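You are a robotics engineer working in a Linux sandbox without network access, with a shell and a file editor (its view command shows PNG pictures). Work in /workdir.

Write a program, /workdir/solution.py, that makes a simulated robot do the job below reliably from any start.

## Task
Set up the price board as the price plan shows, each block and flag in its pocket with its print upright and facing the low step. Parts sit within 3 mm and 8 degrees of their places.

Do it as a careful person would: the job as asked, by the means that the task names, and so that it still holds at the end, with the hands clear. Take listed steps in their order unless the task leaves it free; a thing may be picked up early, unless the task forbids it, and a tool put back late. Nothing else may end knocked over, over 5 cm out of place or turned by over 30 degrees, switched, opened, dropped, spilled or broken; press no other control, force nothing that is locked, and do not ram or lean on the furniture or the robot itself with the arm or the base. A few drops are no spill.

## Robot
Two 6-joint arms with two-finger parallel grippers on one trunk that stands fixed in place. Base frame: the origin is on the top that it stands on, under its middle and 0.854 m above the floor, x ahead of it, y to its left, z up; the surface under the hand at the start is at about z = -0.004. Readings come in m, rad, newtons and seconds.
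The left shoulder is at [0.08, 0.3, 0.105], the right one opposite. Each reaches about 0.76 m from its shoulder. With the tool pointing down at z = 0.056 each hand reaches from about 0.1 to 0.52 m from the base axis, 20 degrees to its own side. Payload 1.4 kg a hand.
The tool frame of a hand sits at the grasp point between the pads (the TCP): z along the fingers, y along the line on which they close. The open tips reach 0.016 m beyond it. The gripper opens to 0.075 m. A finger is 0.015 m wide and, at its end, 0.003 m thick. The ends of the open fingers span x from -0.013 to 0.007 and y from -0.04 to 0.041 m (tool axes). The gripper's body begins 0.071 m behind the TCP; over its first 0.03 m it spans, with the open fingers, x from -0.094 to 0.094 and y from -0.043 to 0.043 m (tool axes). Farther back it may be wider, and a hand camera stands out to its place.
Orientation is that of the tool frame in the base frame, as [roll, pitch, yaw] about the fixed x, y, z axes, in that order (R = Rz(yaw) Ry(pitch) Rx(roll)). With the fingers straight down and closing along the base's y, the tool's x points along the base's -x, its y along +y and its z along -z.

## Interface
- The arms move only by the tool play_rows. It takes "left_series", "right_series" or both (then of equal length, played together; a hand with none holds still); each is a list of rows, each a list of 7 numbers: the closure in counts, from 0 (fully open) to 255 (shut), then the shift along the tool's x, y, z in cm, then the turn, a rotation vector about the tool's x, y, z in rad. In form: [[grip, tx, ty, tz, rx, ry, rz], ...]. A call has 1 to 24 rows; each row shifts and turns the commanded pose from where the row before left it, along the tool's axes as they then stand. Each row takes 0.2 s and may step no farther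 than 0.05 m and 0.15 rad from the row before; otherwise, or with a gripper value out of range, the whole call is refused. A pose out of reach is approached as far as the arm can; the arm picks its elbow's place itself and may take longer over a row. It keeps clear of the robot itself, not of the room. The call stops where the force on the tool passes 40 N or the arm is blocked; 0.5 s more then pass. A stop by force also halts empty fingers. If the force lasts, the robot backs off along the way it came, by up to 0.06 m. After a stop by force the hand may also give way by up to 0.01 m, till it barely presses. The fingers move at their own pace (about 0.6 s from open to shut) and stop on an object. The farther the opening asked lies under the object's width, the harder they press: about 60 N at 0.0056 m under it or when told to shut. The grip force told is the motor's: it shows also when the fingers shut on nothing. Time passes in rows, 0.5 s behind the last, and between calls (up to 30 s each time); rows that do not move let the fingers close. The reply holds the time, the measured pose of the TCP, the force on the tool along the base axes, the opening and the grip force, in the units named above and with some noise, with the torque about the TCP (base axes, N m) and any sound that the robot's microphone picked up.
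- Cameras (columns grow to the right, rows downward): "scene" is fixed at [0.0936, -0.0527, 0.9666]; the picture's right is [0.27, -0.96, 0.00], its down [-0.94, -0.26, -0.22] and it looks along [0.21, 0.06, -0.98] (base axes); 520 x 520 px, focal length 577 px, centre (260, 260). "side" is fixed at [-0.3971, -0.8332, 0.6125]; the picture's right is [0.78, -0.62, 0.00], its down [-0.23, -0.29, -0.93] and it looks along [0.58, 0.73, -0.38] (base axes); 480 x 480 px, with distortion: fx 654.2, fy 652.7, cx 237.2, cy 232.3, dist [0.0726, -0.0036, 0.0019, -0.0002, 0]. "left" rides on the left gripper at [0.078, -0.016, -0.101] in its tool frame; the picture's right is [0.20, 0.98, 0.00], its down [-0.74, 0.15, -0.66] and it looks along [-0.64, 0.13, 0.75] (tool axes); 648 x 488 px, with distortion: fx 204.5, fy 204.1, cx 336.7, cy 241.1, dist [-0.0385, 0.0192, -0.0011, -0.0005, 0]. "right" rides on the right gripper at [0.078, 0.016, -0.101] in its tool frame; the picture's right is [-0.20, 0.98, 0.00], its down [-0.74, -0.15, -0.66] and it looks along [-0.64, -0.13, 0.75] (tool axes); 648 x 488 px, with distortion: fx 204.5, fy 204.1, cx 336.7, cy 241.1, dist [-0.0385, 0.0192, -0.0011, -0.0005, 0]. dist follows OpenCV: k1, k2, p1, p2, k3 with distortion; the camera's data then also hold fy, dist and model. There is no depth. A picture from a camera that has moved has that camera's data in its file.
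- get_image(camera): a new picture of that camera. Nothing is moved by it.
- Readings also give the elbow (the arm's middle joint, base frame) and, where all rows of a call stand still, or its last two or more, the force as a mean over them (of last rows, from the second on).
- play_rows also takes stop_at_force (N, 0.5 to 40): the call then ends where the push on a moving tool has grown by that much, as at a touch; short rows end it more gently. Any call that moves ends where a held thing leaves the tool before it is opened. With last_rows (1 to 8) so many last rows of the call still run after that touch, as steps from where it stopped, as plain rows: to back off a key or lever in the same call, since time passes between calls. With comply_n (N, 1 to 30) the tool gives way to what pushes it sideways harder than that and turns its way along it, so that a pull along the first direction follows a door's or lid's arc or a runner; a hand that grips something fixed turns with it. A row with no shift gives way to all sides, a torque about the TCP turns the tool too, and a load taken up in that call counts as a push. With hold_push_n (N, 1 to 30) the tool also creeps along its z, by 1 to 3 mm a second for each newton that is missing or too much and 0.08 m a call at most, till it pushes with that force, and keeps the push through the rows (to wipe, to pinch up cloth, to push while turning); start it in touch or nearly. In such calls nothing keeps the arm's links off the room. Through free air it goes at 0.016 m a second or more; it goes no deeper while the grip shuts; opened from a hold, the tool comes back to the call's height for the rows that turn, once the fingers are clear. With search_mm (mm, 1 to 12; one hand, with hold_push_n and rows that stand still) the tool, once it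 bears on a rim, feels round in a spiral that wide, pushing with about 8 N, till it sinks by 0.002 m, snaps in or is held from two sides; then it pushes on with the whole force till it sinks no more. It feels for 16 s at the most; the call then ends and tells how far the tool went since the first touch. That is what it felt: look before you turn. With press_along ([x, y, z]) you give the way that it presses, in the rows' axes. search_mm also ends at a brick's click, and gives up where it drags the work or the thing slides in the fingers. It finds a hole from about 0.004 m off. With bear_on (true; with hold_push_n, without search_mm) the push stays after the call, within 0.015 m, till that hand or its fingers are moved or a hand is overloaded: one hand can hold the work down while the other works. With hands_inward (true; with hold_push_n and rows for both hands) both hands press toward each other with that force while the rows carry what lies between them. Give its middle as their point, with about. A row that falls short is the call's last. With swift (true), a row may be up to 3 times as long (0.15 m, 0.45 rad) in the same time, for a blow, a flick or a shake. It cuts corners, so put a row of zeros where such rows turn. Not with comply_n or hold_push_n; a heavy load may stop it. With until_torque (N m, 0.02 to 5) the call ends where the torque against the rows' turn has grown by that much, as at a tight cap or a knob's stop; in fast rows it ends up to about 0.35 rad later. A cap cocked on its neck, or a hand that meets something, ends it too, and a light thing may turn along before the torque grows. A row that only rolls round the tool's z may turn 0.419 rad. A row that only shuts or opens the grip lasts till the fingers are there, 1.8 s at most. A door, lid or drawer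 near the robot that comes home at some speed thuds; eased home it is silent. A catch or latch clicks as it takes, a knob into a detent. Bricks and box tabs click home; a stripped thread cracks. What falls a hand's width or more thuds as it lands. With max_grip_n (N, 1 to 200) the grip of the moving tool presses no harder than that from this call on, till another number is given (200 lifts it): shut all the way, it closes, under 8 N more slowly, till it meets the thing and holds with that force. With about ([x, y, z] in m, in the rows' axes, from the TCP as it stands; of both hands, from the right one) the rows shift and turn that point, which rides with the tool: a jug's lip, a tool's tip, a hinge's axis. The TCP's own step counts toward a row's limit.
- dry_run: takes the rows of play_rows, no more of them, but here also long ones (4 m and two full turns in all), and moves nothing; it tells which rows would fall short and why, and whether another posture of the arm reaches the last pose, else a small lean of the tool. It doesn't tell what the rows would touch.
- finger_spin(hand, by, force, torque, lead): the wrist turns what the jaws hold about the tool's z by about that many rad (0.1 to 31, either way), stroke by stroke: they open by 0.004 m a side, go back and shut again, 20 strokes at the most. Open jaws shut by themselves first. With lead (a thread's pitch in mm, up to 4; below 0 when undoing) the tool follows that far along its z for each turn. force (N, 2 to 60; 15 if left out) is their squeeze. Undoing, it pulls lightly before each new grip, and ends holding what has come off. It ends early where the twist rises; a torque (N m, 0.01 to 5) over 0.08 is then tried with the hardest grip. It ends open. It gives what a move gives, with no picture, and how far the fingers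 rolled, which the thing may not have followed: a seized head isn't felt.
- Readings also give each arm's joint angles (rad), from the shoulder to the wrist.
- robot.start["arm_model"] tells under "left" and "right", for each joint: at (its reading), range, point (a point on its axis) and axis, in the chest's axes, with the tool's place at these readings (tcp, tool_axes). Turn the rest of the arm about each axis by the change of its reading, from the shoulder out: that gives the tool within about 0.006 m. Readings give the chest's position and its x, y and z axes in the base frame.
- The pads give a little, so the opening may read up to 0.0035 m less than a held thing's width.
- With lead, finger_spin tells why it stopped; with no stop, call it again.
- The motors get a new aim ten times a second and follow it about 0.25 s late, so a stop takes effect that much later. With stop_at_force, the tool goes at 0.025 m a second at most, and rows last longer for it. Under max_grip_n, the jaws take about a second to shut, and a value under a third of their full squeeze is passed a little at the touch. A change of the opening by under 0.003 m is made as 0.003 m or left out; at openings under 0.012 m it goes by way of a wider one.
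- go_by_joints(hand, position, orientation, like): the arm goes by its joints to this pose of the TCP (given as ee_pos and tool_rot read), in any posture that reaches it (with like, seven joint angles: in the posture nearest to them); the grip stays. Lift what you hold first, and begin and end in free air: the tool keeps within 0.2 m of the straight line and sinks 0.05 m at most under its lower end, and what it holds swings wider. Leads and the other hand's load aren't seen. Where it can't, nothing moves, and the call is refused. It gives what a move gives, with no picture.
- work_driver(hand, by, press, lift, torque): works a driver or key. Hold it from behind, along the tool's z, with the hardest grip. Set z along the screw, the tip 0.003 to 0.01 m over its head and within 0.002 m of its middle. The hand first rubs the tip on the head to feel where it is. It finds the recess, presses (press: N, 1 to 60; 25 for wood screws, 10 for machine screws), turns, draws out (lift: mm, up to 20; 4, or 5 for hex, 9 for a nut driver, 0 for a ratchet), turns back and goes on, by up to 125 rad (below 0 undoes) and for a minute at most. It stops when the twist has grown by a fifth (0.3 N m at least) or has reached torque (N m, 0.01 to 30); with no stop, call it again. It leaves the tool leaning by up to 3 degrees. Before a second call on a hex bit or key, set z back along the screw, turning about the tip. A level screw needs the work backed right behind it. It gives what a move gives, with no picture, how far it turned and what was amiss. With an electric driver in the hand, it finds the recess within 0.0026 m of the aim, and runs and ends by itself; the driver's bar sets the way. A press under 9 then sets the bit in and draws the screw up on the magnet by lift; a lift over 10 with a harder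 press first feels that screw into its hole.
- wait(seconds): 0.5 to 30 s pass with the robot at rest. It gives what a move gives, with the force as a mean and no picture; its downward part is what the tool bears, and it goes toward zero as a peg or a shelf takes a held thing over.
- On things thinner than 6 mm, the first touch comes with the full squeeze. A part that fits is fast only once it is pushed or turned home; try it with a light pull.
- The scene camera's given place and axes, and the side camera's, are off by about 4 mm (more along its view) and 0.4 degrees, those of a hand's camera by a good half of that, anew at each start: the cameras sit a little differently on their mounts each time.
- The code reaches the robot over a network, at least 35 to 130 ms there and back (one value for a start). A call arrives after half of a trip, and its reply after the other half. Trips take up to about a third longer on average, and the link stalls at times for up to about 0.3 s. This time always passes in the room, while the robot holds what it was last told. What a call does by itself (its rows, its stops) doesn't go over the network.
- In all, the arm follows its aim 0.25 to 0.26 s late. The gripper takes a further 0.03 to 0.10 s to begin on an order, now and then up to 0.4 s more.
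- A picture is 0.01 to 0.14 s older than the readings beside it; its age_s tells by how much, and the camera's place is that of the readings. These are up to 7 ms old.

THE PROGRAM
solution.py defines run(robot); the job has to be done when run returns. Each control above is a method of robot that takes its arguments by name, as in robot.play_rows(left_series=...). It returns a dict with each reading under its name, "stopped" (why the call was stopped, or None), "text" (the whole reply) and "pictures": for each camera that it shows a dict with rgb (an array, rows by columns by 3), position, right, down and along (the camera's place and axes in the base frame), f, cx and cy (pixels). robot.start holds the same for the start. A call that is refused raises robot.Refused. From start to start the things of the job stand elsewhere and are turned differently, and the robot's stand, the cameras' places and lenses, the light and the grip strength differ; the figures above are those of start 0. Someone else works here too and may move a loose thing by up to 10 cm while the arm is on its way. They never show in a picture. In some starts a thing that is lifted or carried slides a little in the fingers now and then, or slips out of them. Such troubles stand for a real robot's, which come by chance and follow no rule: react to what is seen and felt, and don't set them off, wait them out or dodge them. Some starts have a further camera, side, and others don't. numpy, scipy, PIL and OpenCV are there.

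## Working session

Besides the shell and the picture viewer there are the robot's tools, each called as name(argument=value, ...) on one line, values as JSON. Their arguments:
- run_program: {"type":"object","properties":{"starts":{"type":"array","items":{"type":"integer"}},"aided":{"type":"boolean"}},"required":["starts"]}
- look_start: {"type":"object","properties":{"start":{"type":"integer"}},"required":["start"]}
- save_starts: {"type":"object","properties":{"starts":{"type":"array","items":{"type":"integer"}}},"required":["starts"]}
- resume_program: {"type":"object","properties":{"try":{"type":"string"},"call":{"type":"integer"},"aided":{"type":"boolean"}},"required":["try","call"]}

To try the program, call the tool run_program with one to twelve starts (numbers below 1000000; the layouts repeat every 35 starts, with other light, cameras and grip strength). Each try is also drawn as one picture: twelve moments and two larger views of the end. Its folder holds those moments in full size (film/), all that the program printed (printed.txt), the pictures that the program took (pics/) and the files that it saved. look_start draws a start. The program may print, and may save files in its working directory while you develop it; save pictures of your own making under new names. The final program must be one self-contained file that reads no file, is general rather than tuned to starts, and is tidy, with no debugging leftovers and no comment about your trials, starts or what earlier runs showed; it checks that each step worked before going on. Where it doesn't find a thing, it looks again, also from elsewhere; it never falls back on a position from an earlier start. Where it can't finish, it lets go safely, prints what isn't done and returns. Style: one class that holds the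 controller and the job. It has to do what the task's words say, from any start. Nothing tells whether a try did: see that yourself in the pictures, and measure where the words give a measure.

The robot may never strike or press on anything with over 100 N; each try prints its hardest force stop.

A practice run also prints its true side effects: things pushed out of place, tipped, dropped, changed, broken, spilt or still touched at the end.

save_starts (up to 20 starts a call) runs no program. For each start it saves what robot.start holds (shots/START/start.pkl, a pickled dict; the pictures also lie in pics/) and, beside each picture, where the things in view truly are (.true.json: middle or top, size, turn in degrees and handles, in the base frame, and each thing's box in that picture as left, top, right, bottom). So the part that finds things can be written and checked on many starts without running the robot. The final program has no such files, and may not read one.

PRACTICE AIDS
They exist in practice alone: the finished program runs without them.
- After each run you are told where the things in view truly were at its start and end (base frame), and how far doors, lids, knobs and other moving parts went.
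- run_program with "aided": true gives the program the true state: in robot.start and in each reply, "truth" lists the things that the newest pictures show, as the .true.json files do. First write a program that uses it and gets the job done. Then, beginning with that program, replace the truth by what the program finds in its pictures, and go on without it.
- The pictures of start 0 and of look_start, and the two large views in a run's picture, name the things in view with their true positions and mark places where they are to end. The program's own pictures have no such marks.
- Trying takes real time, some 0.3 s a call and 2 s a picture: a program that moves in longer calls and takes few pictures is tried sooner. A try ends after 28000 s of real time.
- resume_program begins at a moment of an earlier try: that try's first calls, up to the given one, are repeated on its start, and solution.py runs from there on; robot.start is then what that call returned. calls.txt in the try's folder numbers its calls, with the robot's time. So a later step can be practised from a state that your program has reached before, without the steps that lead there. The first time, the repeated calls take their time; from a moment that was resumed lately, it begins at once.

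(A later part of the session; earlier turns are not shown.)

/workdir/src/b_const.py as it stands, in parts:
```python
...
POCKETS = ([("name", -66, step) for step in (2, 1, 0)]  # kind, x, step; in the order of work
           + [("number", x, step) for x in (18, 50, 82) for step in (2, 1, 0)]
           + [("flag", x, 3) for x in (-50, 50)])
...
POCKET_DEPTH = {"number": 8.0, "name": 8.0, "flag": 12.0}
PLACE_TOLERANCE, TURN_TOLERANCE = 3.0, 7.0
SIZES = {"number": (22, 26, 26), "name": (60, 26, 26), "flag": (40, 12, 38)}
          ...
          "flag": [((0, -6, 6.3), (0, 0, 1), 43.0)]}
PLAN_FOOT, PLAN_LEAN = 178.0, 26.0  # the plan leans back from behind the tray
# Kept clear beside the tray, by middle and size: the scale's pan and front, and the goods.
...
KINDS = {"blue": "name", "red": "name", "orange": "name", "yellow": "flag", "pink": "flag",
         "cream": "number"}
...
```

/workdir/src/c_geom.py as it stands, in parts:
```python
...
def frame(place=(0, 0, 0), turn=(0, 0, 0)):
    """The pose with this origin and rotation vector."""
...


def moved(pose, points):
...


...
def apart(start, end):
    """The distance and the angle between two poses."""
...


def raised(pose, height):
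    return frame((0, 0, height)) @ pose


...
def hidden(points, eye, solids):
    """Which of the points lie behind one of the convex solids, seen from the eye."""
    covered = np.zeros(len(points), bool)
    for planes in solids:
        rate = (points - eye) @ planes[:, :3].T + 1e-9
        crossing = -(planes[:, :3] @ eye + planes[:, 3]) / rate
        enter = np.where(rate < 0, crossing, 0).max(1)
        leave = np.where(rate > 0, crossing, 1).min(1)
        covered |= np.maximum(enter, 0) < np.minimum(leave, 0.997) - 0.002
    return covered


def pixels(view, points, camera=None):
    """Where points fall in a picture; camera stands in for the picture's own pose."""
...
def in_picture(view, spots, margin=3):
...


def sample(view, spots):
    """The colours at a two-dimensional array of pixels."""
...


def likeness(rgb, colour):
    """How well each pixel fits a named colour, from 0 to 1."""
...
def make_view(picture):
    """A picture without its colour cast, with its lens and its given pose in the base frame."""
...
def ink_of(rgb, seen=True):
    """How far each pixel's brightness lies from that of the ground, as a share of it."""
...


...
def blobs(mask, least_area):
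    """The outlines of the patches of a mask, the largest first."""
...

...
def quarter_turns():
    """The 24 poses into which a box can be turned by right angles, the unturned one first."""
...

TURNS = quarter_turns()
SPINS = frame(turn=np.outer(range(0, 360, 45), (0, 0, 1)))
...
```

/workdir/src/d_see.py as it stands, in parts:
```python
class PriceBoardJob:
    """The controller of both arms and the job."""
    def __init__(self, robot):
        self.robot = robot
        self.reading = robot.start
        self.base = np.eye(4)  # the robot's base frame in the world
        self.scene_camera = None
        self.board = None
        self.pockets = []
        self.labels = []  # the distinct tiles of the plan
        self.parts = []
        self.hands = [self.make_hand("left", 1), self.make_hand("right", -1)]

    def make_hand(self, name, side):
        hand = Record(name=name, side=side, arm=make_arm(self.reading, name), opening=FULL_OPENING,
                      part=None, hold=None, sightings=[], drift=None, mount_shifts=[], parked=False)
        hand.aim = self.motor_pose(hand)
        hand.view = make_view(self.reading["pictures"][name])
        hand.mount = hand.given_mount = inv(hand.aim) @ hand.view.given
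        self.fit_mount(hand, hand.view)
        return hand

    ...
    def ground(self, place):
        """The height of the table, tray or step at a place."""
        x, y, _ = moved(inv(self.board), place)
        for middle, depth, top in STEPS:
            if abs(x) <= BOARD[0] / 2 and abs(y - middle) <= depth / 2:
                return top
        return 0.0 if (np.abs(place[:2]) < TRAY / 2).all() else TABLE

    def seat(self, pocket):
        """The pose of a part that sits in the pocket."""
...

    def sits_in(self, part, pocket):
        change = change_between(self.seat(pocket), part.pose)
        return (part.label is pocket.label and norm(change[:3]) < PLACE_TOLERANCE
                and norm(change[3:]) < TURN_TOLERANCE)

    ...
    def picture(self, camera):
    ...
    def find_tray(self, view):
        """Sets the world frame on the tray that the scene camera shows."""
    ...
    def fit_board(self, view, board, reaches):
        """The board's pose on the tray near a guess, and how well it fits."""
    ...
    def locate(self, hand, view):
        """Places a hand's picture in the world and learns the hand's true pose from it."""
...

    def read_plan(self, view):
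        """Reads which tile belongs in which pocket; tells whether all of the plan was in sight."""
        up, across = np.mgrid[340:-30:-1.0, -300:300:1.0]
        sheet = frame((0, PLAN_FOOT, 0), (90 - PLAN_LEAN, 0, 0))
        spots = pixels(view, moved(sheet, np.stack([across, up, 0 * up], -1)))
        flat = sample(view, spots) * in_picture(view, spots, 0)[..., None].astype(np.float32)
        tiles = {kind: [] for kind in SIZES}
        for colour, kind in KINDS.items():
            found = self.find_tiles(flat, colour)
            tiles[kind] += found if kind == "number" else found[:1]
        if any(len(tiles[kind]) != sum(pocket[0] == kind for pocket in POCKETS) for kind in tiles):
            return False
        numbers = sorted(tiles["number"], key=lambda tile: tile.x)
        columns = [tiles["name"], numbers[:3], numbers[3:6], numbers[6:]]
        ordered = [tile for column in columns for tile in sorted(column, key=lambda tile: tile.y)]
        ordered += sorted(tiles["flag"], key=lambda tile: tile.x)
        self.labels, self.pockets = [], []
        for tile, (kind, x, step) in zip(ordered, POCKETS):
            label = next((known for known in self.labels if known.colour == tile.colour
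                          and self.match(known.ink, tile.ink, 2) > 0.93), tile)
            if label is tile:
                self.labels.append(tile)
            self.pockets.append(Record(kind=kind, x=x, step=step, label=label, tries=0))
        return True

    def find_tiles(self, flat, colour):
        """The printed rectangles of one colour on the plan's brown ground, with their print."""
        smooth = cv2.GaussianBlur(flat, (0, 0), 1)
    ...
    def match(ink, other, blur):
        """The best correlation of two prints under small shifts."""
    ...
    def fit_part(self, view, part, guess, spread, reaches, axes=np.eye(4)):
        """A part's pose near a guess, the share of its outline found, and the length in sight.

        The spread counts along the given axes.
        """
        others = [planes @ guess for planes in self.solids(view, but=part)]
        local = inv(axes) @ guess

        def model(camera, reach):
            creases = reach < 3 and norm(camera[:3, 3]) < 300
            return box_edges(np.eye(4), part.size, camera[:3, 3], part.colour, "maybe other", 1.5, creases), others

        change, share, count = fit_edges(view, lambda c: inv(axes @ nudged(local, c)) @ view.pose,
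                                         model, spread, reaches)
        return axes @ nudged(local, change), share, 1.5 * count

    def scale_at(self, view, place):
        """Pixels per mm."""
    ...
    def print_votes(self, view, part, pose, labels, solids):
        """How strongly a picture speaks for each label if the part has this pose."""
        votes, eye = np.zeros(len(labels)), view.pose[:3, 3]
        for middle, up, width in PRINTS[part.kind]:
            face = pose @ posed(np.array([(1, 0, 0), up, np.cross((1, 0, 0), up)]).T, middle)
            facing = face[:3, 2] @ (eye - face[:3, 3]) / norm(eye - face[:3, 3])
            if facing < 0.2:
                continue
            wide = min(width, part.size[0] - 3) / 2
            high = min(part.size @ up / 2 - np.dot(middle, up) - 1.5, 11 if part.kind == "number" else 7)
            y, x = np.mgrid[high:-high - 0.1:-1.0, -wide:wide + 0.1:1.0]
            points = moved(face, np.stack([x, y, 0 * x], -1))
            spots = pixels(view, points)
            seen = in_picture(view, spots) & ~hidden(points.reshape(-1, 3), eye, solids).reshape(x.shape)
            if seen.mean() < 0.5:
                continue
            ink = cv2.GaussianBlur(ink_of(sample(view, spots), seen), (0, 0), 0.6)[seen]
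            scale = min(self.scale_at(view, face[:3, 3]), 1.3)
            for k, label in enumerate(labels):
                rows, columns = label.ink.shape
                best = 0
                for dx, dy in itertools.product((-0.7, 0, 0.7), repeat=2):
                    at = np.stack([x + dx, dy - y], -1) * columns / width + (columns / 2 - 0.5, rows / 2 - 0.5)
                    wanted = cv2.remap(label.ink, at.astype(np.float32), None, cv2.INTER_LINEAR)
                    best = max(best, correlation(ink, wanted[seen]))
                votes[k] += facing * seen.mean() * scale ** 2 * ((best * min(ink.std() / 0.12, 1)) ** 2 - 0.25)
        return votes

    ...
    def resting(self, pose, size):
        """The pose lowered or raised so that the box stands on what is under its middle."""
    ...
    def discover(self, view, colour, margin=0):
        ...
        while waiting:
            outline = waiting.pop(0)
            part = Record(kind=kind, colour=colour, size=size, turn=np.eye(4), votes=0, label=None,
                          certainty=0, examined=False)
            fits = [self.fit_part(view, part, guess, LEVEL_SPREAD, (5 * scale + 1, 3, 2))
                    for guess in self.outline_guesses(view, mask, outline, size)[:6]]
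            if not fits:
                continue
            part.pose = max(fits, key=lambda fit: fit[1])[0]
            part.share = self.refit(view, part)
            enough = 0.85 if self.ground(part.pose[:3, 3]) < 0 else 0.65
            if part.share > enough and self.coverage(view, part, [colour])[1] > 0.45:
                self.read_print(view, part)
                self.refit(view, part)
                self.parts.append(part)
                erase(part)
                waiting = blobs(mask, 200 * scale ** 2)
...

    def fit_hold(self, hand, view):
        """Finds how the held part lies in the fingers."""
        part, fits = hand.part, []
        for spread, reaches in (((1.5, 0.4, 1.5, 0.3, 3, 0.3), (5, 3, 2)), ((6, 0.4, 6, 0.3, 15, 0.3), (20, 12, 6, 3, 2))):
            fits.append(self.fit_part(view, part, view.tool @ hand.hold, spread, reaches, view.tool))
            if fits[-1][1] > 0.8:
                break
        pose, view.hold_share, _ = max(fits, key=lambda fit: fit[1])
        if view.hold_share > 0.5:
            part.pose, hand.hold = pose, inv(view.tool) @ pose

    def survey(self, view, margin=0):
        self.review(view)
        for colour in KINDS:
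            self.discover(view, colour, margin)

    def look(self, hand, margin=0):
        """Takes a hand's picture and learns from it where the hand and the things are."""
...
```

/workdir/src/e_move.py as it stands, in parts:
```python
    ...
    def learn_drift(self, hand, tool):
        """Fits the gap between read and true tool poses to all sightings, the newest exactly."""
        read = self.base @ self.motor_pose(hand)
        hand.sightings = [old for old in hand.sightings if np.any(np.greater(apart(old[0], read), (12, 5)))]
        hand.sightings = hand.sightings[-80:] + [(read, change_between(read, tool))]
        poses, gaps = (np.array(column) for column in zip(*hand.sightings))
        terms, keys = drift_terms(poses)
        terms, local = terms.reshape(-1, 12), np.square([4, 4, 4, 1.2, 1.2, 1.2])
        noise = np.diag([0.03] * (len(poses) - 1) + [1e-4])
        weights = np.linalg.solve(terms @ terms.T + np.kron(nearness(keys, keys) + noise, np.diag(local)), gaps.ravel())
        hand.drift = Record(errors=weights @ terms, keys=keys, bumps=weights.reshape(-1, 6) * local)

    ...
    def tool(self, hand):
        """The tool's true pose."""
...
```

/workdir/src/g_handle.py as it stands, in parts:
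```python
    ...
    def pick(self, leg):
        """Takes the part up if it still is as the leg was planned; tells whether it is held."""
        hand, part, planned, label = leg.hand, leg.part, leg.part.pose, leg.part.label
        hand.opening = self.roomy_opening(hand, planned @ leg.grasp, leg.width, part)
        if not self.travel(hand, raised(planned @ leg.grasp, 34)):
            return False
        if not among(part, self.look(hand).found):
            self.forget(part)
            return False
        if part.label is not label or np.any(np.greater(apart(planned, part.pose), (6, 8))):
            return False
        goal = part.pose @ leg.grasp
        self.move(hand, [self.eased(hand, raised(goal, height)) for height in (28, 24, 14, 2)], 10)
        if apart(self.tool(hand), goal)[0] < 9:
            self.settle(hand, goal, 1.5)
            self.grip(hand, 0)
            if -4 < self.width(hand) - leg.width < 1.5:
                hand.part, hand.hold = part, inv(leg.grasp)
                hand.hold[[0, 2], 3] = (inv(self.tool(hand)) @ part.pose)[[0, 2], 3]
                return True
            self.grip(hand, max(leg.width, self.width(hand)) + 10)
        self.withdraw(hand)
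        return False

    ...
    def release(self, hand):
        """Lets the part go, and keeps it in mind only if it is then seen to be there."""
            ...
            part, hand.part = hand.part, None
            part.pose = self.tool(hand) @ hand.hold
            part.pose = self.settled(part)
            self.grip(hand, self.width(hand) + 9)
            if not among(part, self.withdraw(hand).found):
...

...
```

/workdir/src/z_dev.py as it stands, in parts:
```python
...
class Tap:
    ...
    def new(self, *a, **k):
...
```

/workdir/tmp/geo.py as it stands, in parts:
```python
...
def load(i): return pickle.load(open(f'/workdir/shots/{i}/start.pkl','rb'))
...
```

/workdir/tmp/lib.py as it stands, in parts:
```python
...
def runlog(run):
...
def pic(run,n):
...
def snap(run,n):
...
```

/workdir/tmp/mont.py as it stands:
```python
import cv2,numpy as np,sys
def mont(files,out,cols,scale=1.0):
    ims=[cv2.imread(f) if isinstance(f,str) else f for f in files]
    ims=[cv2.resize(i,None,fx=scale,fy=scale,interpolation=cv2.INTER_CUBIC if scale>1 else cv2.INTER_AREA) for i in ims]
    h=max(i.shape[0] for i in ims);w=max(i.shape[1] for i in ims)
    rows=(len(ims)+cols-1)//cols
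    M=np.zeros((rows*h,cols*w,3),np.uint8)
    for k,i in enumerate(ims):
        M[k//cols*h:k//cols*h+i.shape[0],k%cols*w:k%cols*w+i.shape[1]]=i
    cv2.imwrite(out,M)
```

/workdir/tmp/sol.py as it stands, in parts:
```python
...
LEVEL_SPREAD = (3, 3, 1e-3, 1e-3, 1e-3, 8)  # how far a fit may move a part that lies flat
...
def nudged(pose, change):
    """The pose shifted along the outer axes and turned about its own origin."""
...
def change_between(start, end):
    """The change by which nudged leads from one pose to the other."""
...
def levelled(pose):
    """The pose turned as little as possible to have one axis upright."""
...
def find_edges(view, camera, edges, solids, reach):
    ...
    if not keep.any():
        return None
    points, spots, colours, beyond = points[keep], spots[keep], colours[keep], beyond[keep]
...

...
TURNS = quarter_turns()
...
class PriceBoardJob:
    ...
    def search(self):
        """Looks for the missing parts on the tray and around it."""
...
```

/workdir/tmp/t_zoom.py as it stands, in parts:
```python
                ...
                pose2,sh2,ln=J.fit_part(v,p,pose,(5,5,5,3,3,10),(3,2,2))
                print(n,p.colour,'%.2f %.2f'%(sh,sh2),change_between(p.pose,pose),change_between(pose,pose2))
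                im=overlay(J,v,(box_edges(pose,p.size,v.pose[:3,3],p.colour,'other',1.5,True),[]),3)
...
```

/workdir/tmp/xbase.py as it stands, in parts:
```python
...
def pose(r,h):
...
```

```bash
cd /workdir && cat > tmp/ed.py <<'E'
def sub(path, old, new):
    path = '/workdir/src/' + path
    s = open(path).read()
    assert s.count(old) == 1, (path, s.count(old), old[:60])
    open(path, 'w').write(s.replace(old, new))
def method(path, name, new):
    """Replace a whole method/function."""
    import re
    path = '/workdir/src/' + path
    s = open(path).read()
    m = re.search(r'^( *)def %s\(.*?(?=^\s*\n(?:\1def |\1@|\1# ----|[A-Za-z])|\Z)' % name, s, re.S | re.M)
    assert m, name
    open(path, 'w').write(s[:m.start()] + new.lstrip('\n') + s[m.end():])
E
cd tmp && python3 - <<'E'
from ed import *
sub('b_const.py','PLAN_FOOT, PLAN_LEAN =','TILES = {"number": (33, 41), "name": (84, 41), "flag": (58, 32)}  # their sizes on the plan\nPLAN_FOOT, PLAN_LEAN =')
sub('c_geom.py','TURNS = quarter_turns()','SHEET = frame((0, PLAN_FOOT, 0), (90 - PLAN_LEAN, 0, 0))\nTURNS = quarter_turns()')
sub('c_geom.py','''def raised(pose, height):''','''def within(start, end, distance, angle):
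    return bool(np.all(np.less(apart(start, end), (distance, angle))))


def raised(pose, height):''')
sub('d_see.py','''        self.labels = []  # the distinct tiles of the plan
''','''        self.tiles = []  # all that has been read on the plan
        self.labels = []  # the distinct ones among them
''')
sub('d_see.py','''part=None, hold=None, sightings=[], drift=None, mount_shifts=[], parked=False)''','''part=None, hold=None, sightings=[], drift=None, mount_shifts=[], setbacks=[],
                      parked=False)''')
method('d_see.py','sits_in','''
    def sits_in(self, part, pocket):
        return part.label is pocket.label and within(self.seat(pocket), part.pose, *TOLERANCE)
''')
sub('b_const.py','PLACE_TOLERANCE, TURN_TOLERANCE = 3.0, 7.0','TOLERANCE = (3.0, 6.0)  # of a seated part\'s place and turn')
method('d_see.py','read_plan','''
    def read_plan(self, view):
        """Reads the plan's tiles in a picture; once all are known, assigns them to the pockets."""
        up, across = np.mgrid[340:-30:-1.0, -300:300:1.0]
        points = moved(SHEET, np.stack([across, up, 0 * up], -1))
        spots = pixels(view, points)
        seen = in_picture(view, spots, 0) & ~hidden(points, view.pose[:3, 3], view.solids)
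        for colour in KINDS:
            self.tiles += self.find_tiles(sample(view, spots) * seen[..., None], spots, colour)
        best = []
        for tile in sorted(self.tiles, key=lambda tile: tile.flaw):
            if all(np.hypot(tile.x - other.x, tile.y - other.y) > 22 for other in best):
                best.append(tile)
        names, numbers, flags = (sorted((tile for tile in best if KINDS[tile.colour] == kind),
                                        key=lambda tile: tile.x) for kind in ("name", "number", "flag"))
        columns = [names, numbers[:3], numbers[3:6], numbers[6:]]
        ordered = [tile for column in columns for tile in sorted(column, key=lambda tile: tile.y)] + flags
        if [KINDS[tile.colour] for tile in ordered] != [kind for kind, _, _ in POCKETS]:
            return False
        for tile, (kind, x, step) in zip(ordered, POCKETS):
            label = next((known for known in self.labels if known.colour == tile.colour
                          and self.match(known.ink, tile.ink, 2) > 0.93), tile)
            if label is tile:
                self.labels.append(tile)
            self.pockets.append(Record(kind=kind, x=x, step=step, label=label, tries=0))
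        return True
''')
method('d_see.py','find_tiles','''
    def find_tiles(self, flat, spots, colour):
        """The printed rectangles of one colour on the plan's brown ground, with their print."""
        smooth = cv2.GaussianBlur(flat, (0, 0), 1)
        brown = likeness(smooth, "wood") > 0.3
        brown &= smooth.max(2) < 1.35 * np.median(np.append(smooth.max(2)[brown], 0))
        mask = (likeness(smooth, colour) > 0.5) & ~brown
        if colour == "cream":
            mask = smooth.min(2) > 0.55 * cv2.dilate(smooth.min(2), np.ones((21, 21)))
        tiles, size = [], np.array(TILES[KINDS[colour]])
        wide, high = 2 * (SIZES[KINDS[colour]][0] * size / size[0]).round().astype(int)
        for outline in blobs(mask, 600):
            (x, y), (a, b), angle = box = cv2.minAreaRect(outline)
            quad = np.array(sorted(cv2.boxPoints(box), key=lambda p: np.arctan2(p[1] - y, p[0] - x)))
            misfit = np.abs(norm(quad[[1, 3]] - quad[0], axis=1) / size - 1).max()
            ring = cv2.boxPoints(((x, y), (a + 12, b + 12), angle)).astype(np.int32)
            ring = cv2.polylines(np.zeros(mask.shape, np.uint8), [ring], True, 1) > 0
            if misfit > 0.2 or cv2.contourArea(cv2.convexHull(outline)) < 0.87 * a * b or brown[ring].mean() < 0.3:
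                continue
            square = np.float32([(0, 0), (wide, 0), (wide, high), (0, high)]) - 0.5
            tile = cv2.warpPerspective(flat, cv2.getPerspectiveTransform(quad, square), (wide, high))
            ink = np.pad(ink_of(tile[4:-4, 4:-4]), 4)
            scale = norm(spots[int(y), int(x)] - [spots[int(y) - 1, int(x)], spots[int(y), int(x) - 1]], -2)
            if ink.std() > 0.05 and tile.any(2).all() and (likeness(tile, colour) > 0.3).mean() > 0.35:
                tiles.append(Record(colour=colour, x=x, y=y, ink=ink, flaw=misfit + 0.05 / scale))
        return tiles
''')
sub('c_geom.py','''    covered = np.zeros(len(points), bool)''','''    covered = np.zeros(points.shape[:-1], bool)''')
sub('c_geom.py','''crossing, 0).max(1)''','''crossing, 0).max(-1)''')
sub('c_geom.py','''crossing, 1).min(1)''','''crossing, 1).min(-1)''')
sub('d_see.py','''~hidden(points.reshape(-1, 3), eye, solids).reshape(x.shape)''','''~hidden(points, eye, solids)''')
E
cat > t_mosaic.py <<'E'
from lib import *
run=sys.argv[1]; st,L,S=runlog(run)
for use_scene in (1,0):
    K=PriceBoardJob(Record(start=st)); v=make_view(pic(run,3)); K.find_tray(v)
    if use_scene: print('scene',K.read_plan(v),[(t.colour[0],round(t.x),round(t.y),round(float(t.flaw),2)) for t in K.tiles])
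    for n in sorted(S):
        J,h=snap(run,n); v=J.look(h); k=len(K.tiles); ok=K.read_plan(v)
        if not use_scene: print(n,ok,[(t.colour[0],round(t.x),round(t.y),round(float(t.flaw),2)) for t in K.tiles[k:]])
        if ok: print(n,'labels',[[l is p.label for l in K.labels].index(True) for p in K.pockets]); break
E
python3 t_mosaic.py 007_start4; python3 t_scene.py | cut -c1-130
```

```text
scene False [('r', 196, 296, 0.16), ('c', 348, 295, 0.17), ('c', 390, 294, 0.15), ('c', 306, 296, 0.18)]
7 False []
9 False [('r', 196, 296, 0.06), ('c', 306, 171, 0.09), ('c', 306, 234, 0.11), ('c', 306, 296, 0.09)]
12 False [('c', 349, 298, 0.12), ('c', 391, 298, 0.13)]
14 False [('c', 305, 172, 0.1), ('c', 348, 235, 0.1), ('c', 347, 172, 0.09), ('c', 349, 297, 0.1), ('c', 390, 297, 0.09), ('c', 390, 234, 0.05)]
16 False [('b', 194, 171, 0.12), ('o', 196, 234, 0.12), ('c', 306, 234, 0.09), ('c', 348, 234, 0.07), ('c', 308, 296, 0.07), ('c', 348, 296, 0.08), ('c', 390, 296, 0.07)]
18 False [('r', 198, 297, 0.15), ('c', 390, 234, 0.08), ('c', 390, 171, 0.08), ('c', 391, 296, 0.09)]
20 False [('c', 304, 171, 0.09), ('c', 306, 235, 0.07), ('c', 348, 234, 0.06), ('c', 348, 297, 0.06), ('c', 306, 298, 0.05)]
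22 False [('c', 348, 170, 0.1), ('c', 306, 171, 0.08), ('c', 307, 234, 0.09), ('c', 348, 234, 0.07), ('c', 390, 234, 0.07), ('c', 350, 296, 0.05), ('c', 308, 297, 0.09), ('c', 391, 296, 0.08)]
24 False [('b', 196, 170, 0.13), ('r', 197, 297, 0.1), ('o', 196, 234, 0.1)]
26 False [('c', 390, 170, 0.11), ('c', 390, 234, 0.09), ('c', 348, 297, 0.09), ('c', 390, 297, 0.09)]
28 False [('c', 308, 170, 0.11), ('c', 350, 170, 0.11), ('c', 308, 234, 0.09), ('c', 348, 297, 0.09), ('c', 308, 297, 0.09), ('c', 349, 234, 0.08), ('c', 390, 297, 0.08)]
30 False [('y', 214, 118, 0.15), ('c', 305, 172, 0.1), ('c', 306, 234, 0.11), ('c', 308, 297, 0.12), ('c', 348, 234, 0.1), ('c', 349, 296, 0.11), ('c', 390, 296, 0.06), ('c', 390, 234, 0.08)]
0 yyy [105.67 -65.7   -0.  ] 10 258889195BSRsn maxrot 0.7 minshare 0.77 cert 0.037 2.0s
1 yyn [104.9  -66.86  -0.04] 0  0.4s
2 yyy [104.76 -68.    -0.05] 10 258889195BSsn maxrot 90.0 minshare 0.86 cert 0.001 8! 2.0s
3 yyy [105.29 -66.17  -0.09] 10 258889195BSsn maxrot 0.7 minshare 0.90 cert 0.034 1.9s
4 yyn [105.   -64.76   0.15] 0  0.4s
5 yyn [104.72 -65.77  -0.21] 0  0.4s
6 yyy [105.03 -65.92  -0.07] 10 258889195BSRsn maxrot 0.9 minshare 0.79 cert 0.037 1.9s
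7 yyy [106.82 -66.53  -0.09] 10 258889195BSs maxrot 1.4 minshare 0.95 cert 0.035 1.8s
8 yyn [106.1  -65.68  -0.18] 0  0.4s
9 yyy [105.64 -67.86  -0.08] 10 258889195BSsn maxrot 0.9 minshare 0.86 cert 0.050 2.2s
10 yyn [105.18 -66.24   0.03] 0  0.4s
11 yyy [105.09 -65.77  -0.1 ] 10 258889195BSRsn maxrot 0.8 minshare 0.72 cert 0.026 1.8s
12 yyn [106.69 -65.74   0.11] 0  0.4s
13 yyn [106.62 -65.55  -0.03] 0  0.4s
14 yyn [104.88 -67.9   -0.06] 0  0.4s
15 yyy [104.67 -66.16  -0.11] 10 258889195BSsn maxrot 0.5 minshare 0.89 cert 0.036 1.9s
16 yyy [107.09 -65.91   0.04] 10 258889195BSRs maxrot 1.0 minshare 0.78 cert 0.039 1.9s
17 yyn [104.56 -65.44   0.06] 0  0.4s
18 yyn [104.27 -64.2   -0.  ] 0  0.4s
19 yyn [105.23 -67.92  -0.12] 0  0.4s
20 yyy [106.77 -66.42  -0.01] 10 258889195BSsn maxrot 0.9 minshare 0.79 cert 0.045 1.8s
21 yyn [107.37 -66.31  -0.05] 0  0.4s
22 yyn [105.7  -66.39  -0.06] 0  0.4s
23 yyn [105.2  -66.23   0.03] 0  0.4s
24 yyy [105.17 -67.08  -0.01] 10 258889195BSRsn maxrot 1.6 minshare 0.72 cert 0.013 1.9s
25 yyy [104.91 -64.43  -0.16] 10 258889195BSsn maxrot 0.8 minshare 0.83 cert 0.038 1.8s
26 yyn [107.27 -66.09  -0.02] 0  0.4s
27 yyn [106.82 -66.38  -0.05] 0  0.4s
28 yyy [105.92 -67.95  -0.06] 10 258889195BSRsn maxrot 0.6 minshare 0.77 cert 0.041 2.0s
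29 yyy [106.84 -66.24  -0.04] 10 258889195BSsn maxrot 1.1 minshare 0.96 cert 0.041 1.9s
30 yyy [104.45 -64.5    0.06] 10 258889195BSRsn maxrot 0.9 minshare 0.81 cert 0.032 1.9s
31 yyy [105.   -66.32   0.01] 10 258889195BSsn maxrot 0.6 minshare 0.92 cert 0.019 1.9s
32 yyy [107.47 -65.94  -0.05] 10 258889195BSRsn maxrot 0.9 minshare 0.72 cert 0.035 1.9s
33 yyy [106.83 -65.67  -0.1 ] 10 258889195BSRs maxrot 1.0 minshare 0.70 cert 0.031 1.8s
34 yyn [105.94 -66.48  -0.01] 0  0.4s
35 yyn [105.2  -67.06  -0.06] 0  0.4s
36 yyn [105.19 -64.24  -0.06] 0  0.4s
37 yyn [104.17 -68.36  -0.04] 0  0.4s
38 yyn [104.46 -67.65   0.02] 0  0.4s
39 yyn [105.11 -67.35  -0.07] 0  0.4s
```

```bash
cd /workdir/tmp && cat > t_m2.py <<'E'
from lib import *
ims=[]
def show(K,v):
    old=K.find_tiles
    def f(flat,spots,c):
        if c=='pink': ims.append(np.clip(flat[40:340,100:500,::-1],0,255).astype(np.uint8))
        return old(flat,spots,c)
    K.find_tiles=f; K.tiles=[]; K.read_plan(v); del K.find_tiles
    print([(t.colour[0],round(t.x),round(t.y),round(float(t.flaw),2)) for t in K.tiles])
for s in (1,5,10):
    st=geo.load(s); K=PriceBoardJob(Record(start=st)); v=make_view(st['pictures']['scene']); K.find_tray(v); show(K,v)
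for n in (20,26,22):
    J,h=snap('007_start4',n); show(K,J.look(h))
import os; os.remove('m0.png'); mont(ims,'m0.png',3,1)
E
python3 t_m2.py
```

```text
[('b', 216, 172, 0.14), ('r', 216, 294, 0.11), ('o', 216, 233, 0.13), ('y', 236, 120, 0.1), ('p', 368, 120, 0.12), ('c', 409, 172, 0.12), ('c', 409, 234, 0.13), ('c', 325, 294, 0.14)]
[('b', 228, 170, 0.12), ('r', 227, 294, 0.1), ('o', 228, 232, 0.14), ('y', 248, 118, 0.11), ('p', 380, 120, 0.14), ('c', 337, 172, 0.11), ('c', 379, 234, 0.12), ('c', 379, 172, 0.11), ('c', 337, 234, 0.12), ('c', 421, 172, 0.11), ('c', 378, 296, 0.1), ('c', 420, 234, 0.12), ('c', 336, 295, 0.12)]
[('b', 222, 172, 0.14), ('r', 223, 296, 0.11), ('o', 222, 235, 0.12), ('y', 243, 121, 0.09), ('p', 374, 120, 0.12)]
[('c', 304, 171, 0.09), ('c', 306, 235, 0.07), ('c', 348, 234, 0.06), ('c', 348, 297, 0.06), ('c', 306, 298, 0.05)]
[('c', 390, 170, 0.11), ('c', 390, 234, 0.09), ('c', 348, 297, 0.09), ('c', 390, 297, 0.09)]
[('c', 348, 170, 0.1), ('c', 306, 171, 0.08), ('c', 307, 234, 0.09), ('c', 348, 234, 0.07), ('c', 390, 234, 0.07), ('c', 350, 296, 0.05), ('c', 308, 297, 0.09), ('c', 391, 296, 0.08)]
```

View /workdir/tmp/m0.png

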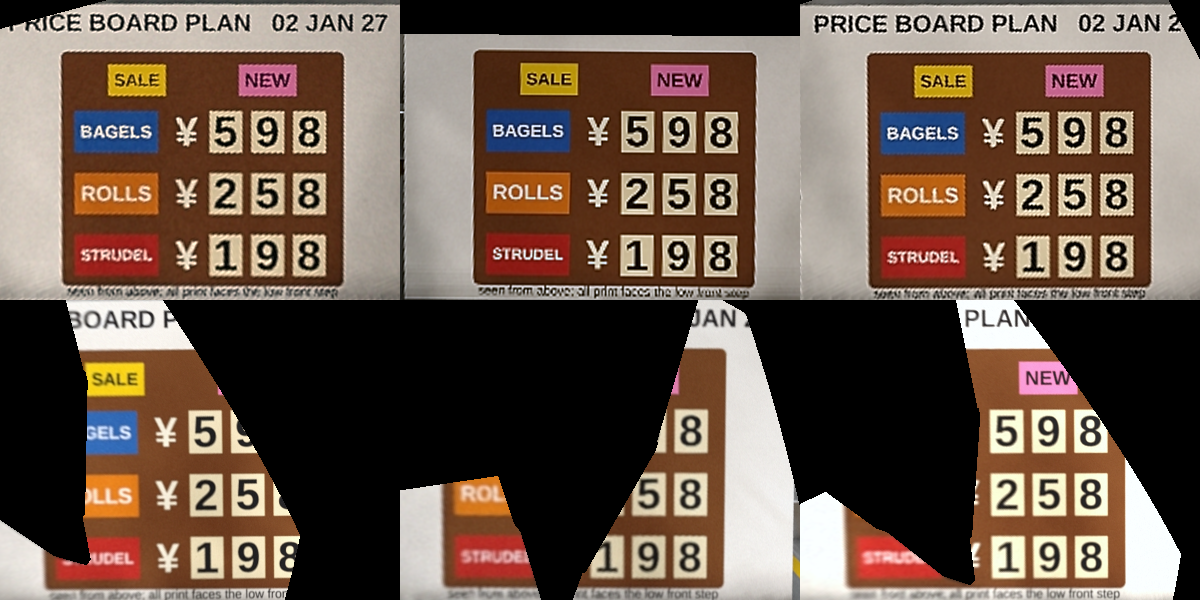

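```bash
cd /workdir/tmp && python3 - <<'E'
from ed import *
sub('d_see.py','''        for colour in KINDS:
            self.tiles += self.find_tiles(sample(view, spots) * seen[..., None], spots, colour)
''','''        flat = np.maximum(sample(view, spots), 1) * seen[..., None]
        self.tiles += [tile for colour in KINDS for tile in self.find_tiles(flat, spots, colour)]
''')
sub('d_see.py','tile.any(2).all()','tile.all()')

method('d_see.py','settled','''
    def settled(self, pose, size):
        """The pose set square into a pocket or laid flat on the ground, if it is nearly so."""
        seat = min(map(self.seat, self.pockets), key=lambda seat: norm((seat - pose)[:3, 3]))
        choices = [seat @ TURNS[(seat @ TURNS * pose)[:, :3, :3].sum((1, 2)).argmax()],
                   self.resting(levelled(pose), size)]
        return next((choice for choice in choices if within(choice, pose, 4.5, 6.5)), pose)
''')
method('d_see.py','refit','''
    def merit(self, view, part, fit):
        """How well a fit explains a picture, by the part's outline and its print."""
        if part.certainty < 0.1:
            return fit.share
        return fit.share + self.print_votes(view, part, fit.pose, [part.label], view.solids)[0]

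    def refit(self, view, part):
        """Fits a part where it is thought to be, tilting it only if need be; gives the share found."""
        reach = 1 + 3 * self.scale_at(view, part.pose[:3, 3])
        fit = self.fit_part(view, part, self.settled(part.pose, part.size), LEVEL_SPREAD, (reach, 3, 2))
        if fit.length < 50:
            return None
        if fit.share < 0.8 and reach > 3.5:
            free = self.fit_part(view, part, part.pose, (4, 4, 3, 10, 10, 10), (3 * reach, 2 * reach, reach, 3, 2))
            if free.share > 0.7 and self.merit(view, part, free) > self.merit(view, part, fit) + 0.15:
                fit = self.fit_part(view, part, self.settled(free.pose, part.size), LEVEL_SPREAD, (3, 2))
        if fit.share > 0.55:
            part.pose = fit.pose
            view.found.append(part)
        return fit.share
'''.replace('return None','return 0.0'))
sub('d_see.py','''        """A part's pose near a guess, the share of its outline found, and the length in sight.
''','''        """A part's pose near a guess, the share of its outline found, and the length in sight.
''')
sub('d_see.py','''        return axes @ nudged(local, change), share, 1.5 * count''','''        return Record(pose=axes @ nudged(local, change), share=share, length=1.5 * count)''')
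sub('d_see.py','''part.pose = max(fits, key=lambda fit: fit[1])[0]''','''part.pose = max(fits, key=lambda fit: fit.share).pose''')
method('d_see.py','fit_hold','''
    def fit_hold(self, hand, view):
        """Finds how the held part lies in the fingers, seeking farther if it seems to have slid."""
        part, expected = hand.part, view.tool @ hand.hold
        fit = self.fit_part(view, part, expected, (1.5, 0.4, 1.5, 0.3, 3, 0.3), (5, 3, 2), view.tool)
        if fit.share < 0.8:
            slides = [(0, 0, 0), (7, 0, 0), (-7, 0, 0), (0, 7, 0), (0, 0, 20), (0, 0, -20)]
            others = [self.fit_part(view, part, view.tool @ nudged(hand.hold, np.array([x, 0, z, 0, turn, 0])),
                                    (6, 0.4, 6, 0.3, 15, 0.3), (12, 6, 3, 2), view.tool) for x, z, turn in slides]
            other = max(others, key=lambda other: self.merit(view, part, other))
            if self.merit(view, part, other) > self.merit(view, part, fit) + 0.12:
                fit = other
        view.hold_share = fit.share
        if fit.share > 0.5:
            part.pose, hand.hold = fit.pose, inv(view.tool) @ fit.pose
''')
sub('g_handle.py','''            part.pose = self.tool(hand) @ hand.hold
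            part.pose = self.settled(part)
''','''            part.pose = self.settled(self.tool(hand) @ hand.hold, part.size)
''')
sub('g_handle.py','np.any(np.greater(apart(planned, part.pose), (6, 8)))','not within(planned, part.pose, 6, 8)')
sub('e_move.py','np.any(np.greater(apart(old[0], read), (12, 5)))','not within(old[0], read, 12, 5)')
E
cat > t_hold.py <<'E'
from lib import *
run=sys.argv[1]; st,L,S=runlog(run); rows=[]
for n in sorted(S):
    J,h=snap(run,n)
    if not h.part: continue
    h0=h.hold; v=J.picture(h.name); J.locate(h,v); J.fit_hold(h,v)
    b=J.fit_board(v,J.board,(3,2))
    pv=J.print_votes(v,h.part,h.part.pose,[h.part.label],v.solids)[0]
    print(n,h.name[0],h.part.colour[:3],'uvw'[np.abs(h.hold[1,:3]).argmax()],'%.2f %.2f'%(v.hold_share,pv),change_between(h0,h.hold)[[0,2,4]].round(1),'b %.2f %d'%b[1:],end=' | ')
E
python3 t_hold.py 007_start0; python3 t_seat.py 007_start0;  python3 t_scene.py | cut -c1-6 | tr '\n' ' '
```

```text
22 l blu v 0.98 0.13 [-2.1 -0.4 -0.9] b 0.94 275 | 26 l blu v 0.90 0.14 [-0.2  0.5  0.1] b 0.92 276 | 30 l blu v 0.95 0.15 [-0.9  1.2 -0.6] b 0.90 272 | 45 r ora v 0.91 -0.17 [ 0.4 -0.5 -0.1] b 0.93 228 | 50 r ora v 0.94 -0.17 [-0.   0.1 -0.1] b 0.92 217 | 53 r ora v 0.98 -0.17 [-0.  0.  0.] b 0.85 207 | 63 r red v 0.83 -0.01 [-0.5 -0.8 -0.5] b 0.82 198 | 68 r red v 0.96 0.01 [-0.2  0.3 -0.2] b 0.73 189 | 74 r red v 0.95 0.03 [-0.8  0.9 -0.6] b 0.69 187 | 90 r cre u 1.00 0.80 [-1.  -1.2 -1.5] b 0.88 286 | 92 r cre u 1.00 0.78 [-0.1  0.1 -0. ] b 0.89 285 | 98 r cre u 1.00 0.74 [ 0.  -0.1 -0. ] b 0.86 274 | 112 l cre u 0.76 -0.07 [-0.1  0.2  0.4] b 0.81 322 | 115 l cre u 0.77 -0.03 [-1.2  1.8 -0.3] b 0.83 305 | 118 l cre u 0.57 -0.04 [0.2 0.3 0.9] b 0.86 265 | 122 l cre u 0.70 -0.09 [-8.1 -1.8 -5.3] b 0.89 265 | 125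 l cre u 0.46 -0.40 [0. 0. 0.] b 0.87 258 | 129 l cre u 0.79 -0.08 [-8.2 -1.6 -5.2] b 0.89 265 | 135 l cre u 0.59 -0.39 [-0.   0.4  2.4] b 0.89 262 | 139 l cre u 0.74 -0.08 [-8.3 -1.6 -5.4] b 0.90 265 | 142 l cre u 0.44 -0.40 [0. 0. 0.] b 0.87 262 | 145 l cre u 0.30 -0.40 [0. 0. 0.] b 0.87 270 | 151 l cre u 0.62 -0.39 [-0.2  0.5  2.1] b 0.88 262 | 154 l cre u 0.74 -0.10 [-7.9 -2.5 -5.7] b 0.88 265 | 160 l cre u 0.44 -0.40 [0. 0. 0.] b 0.86 263 | 165 l cre u 0.95 0.34 [-8.4 -1.3 -6.1] b 0.73 133 | 180 r cre v 1.00 0.26 [-0.9 -0.2 -1.6] b 0.91 298 | 183 r cre v 0.95 0.25 [-0.1  0.2  0. ] b 0.91 284 | 189 r cre v 0.82 0.24 [-0.3  0.1 -0.3] b 0.87 276 | 201 l cre u 1.00 0.87 [-1.6  1.9 -1.8] b 0.77 241 | 204 l cre u 1.00 0.85 [-0.3  0.5 -0.2] b 0.72 234 | 209 l cre u 1.00 0.82 [-0.1 -0.  -0.2] b 0.71 223 | 224 r cre v 0.88 0.25 [-0.3  0.6  0.6] b 0.89 296 | 228 r cre v 0.89 0.27 [-0.3  0.4  0.3] b 0.87 293 | 234 r cre v 0.92 0.28 [0.  0.7 1.4] b 0.86 284 | 246 l cre v 0.99 0.45 [-0.6  1.4 -1.6] b 0.53 160 | 261 r cre v 0.88 0.23 [-1.2  1.6 -1.9] b 0.87 260 | 264 r cre v 0.96 0.22 [-0.6  1.   0.1] b 0.83 247 | 270 r cre v 1.00 0.25 [-0.2  0.3  0.3] b 0.83 245 | 282 r cre v 0.98 0.33 [-0.9  0.6 -1.6] b 0.76 267 | 285 r cre v 0.97 0.28 [ 0.3 -0.7 -0.2] b 0.74 245 | 291 r cre v 1.00 0.31 [-0.1  0.9  1.4] b 0.77 242 | 294 r cre v 0.95 0.34 [-0.4  0.2 -1.1] b 0.71 253 | 300 r cre v 1.00 0.33 [-0.2  0.6  0.6] b 0.70 242 | 303 r cre v 0.98 0.34 [-0.1  0.  -0.4] b 0.76 253 | 306 r cre v 0.96 0.32 [-0.3  0.4  0.2] b 0.68 237 | 317 r cre v 1.00 0.20 [ 0.9 -0.1 -1.2] b 0.73 316 | 320 r cre v 0.96 0.20 [ 0.  -0.1 -0.1] b 0.70 269 | 326 r cre v 0.70 0.19 [-0.6  0.6 -0.4] b 0.69 248 | 339 l cre v 1.00 0.45 [ 0.4  1.1 -1.7] b 0.53 153 | 357 r cre v 0.96 0.31 [-0.3 -0.8 -1.6] b 0.94 207 | 361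 r cre v 1.00 0.31 [-0.3  0.4 -0.2] b 0.89 194 | 364 r cre v 1.00 0.32 [-0.1  0.3  0.3] b 0.87 188 | 375 r cre v 0.98 0.22 [-0.4  1.2  6. ] b 0.79 277 | 377 r cre v 0.95 0.21 [-0.3  0.4  0.4] b 0.78 291 | 383 r cre v 0.87 0.23 [-0.2  0.4  0.6] b 0.76 268 | 397 l cre v 1.00 0.48 [ 0.1  3.6 -2.3] b 0.52 154 | 413 r cre v 0.95 0.30 [ 0.2  0.5 -1.6] b 0.81 193 | 416 r cre v 0.96 0.29 [-0.2  0.4 -0. ] b 0.76 187 | 419 r cre v 1.00 0.29 [-0.2  0.4  0.2] b 0.72 171 | 462 r yel v 0.90 0.00 [ 0.7  0.7 -0.3] b 0.86 200 | 467 r yel v 0.90 0.00 [-0.3  0.5 -0.2] b 0.81 197 | 469 r yel v 0.80 0.00 [-0.4  0.2 -0.5] b 0.84 188 | 482 r pin v 0.90 0.00 [ 0.5  0.1 -0.1] b 0.70 315 | 484 r pin v 0.91 0.00 [-0.3  0.5 -0. ] b 0.66 301 | 486 r pin v 0.79 0.00 [-0.2 -0.1 -0.5] b 0.65 288 | 565
[[0.8  0.63 0.21 0.01]
 [0.95 0.83 0.51 0.16]
 [1.06 0.92 0.67 0.39]
 [1.19 0.97 0.83 0.7 ]
 [1.4  1.   1.09 1.15]
 [1.52 1.   1.25 1.7 ]]
0 yyy  1 yyy  2 yyy  3 yyy  4 yyn  5 yyy  6 yyy  7 yyy  8 yyn  9 yyy  10 yyy 11 yyy 12 yyy 13 yyy 14 yyy 15 yyy 16 yyy 17 yyy 18 yyy 19 yyy 20 yyy 21 yyy 22 yyn 23 yyy 24 yyy 25 yyy 26 yyy 27 yyy 28 yyy 29 yyy 30 yyy 31 yyy 32 yyy 33 yyy 34 yyn 35 yyy 36 yyy 37 yyy 38 yyy 39 yyy 
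```

```bash
cd /workdir/tmp && sed -i 's/for s in (1,5,10)/for s in (22,34)/; s/for n in (20,26,22)/for n in ()/' t_m2.py && python3 t_m2.py && cat > t_pv.py <<'E'
from lib import *
ims=[]
oc=sol.correlation; ok=sol.ink_of
for n in (22,50,68,115,122,183,92):
    J,h=snap('007_start0',n); v=J.picture(h.name); J.locate(h,v); J.fit_hold(h,v)
    got=[]
    def f(rgb,seen=True): got.append(rgb*np.where(seen,1,0.3)[...,None]); return ok(rgb,seen)
    sol.ink_of=f; J.print_votes(v,h.part,h.part.pose,[h.part.label],v.solids); sol.ink_of=ok
    for g in got+[np.repeat((h.part.label.ink[...,None]+1)*100,3,2)]:
        im=np.zeros((140,330,3),np.uint8); g=np.clip(g*220/g.max(),0,255)[...,::-1]; k=min(140/g.shape[0],330/g.shape[1]); g=cv2.resize(g,None,fx=k,fy=k)[:140,:330]; im[:g.shape[0],:g.shape[1]]=g; ims.append(im)
import os; os.rename('m0.png','m1.png'); mont(ims,'m0.png',4,1)
E
python3 t_pv.py
```

```text
[('b', 214, 174, 0.13), ('r', 214, 298, 0.1), ('o', 214, 236, 0.14), ('y', 234, 122, 0.11), ('c', 366, 298, 0.12), ('c', 408, 298, 0.12), ('c', 324, 174, 0.11), ('c', 408, 174, 0.11), ('c', 366, 174, 0.11), ('c', 366, 236, 0.09), ('c', 408, 236, 0.09), ('c', 324, 298, 0.12), ('c', 324, 236, 0.09)]
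[('b', 215, 175, 0.11), ('r', 214, 299, 0.13), ('o', 214, 238, 0.14), ('y', 236, 124, 0.11), ('c', 366, 238, 0.12), ('c', 408, 176, 0.11), ('c', 366, 176, 0.11), ('c', 325, 176, 0.12), ('c', 408, 238, 0.12), ('c', 324, 238, 0.09), ('c', 366, 300, 0.1), ('c', 324, 300, 0.13), ('c', 408, 300, 0.11)]
```

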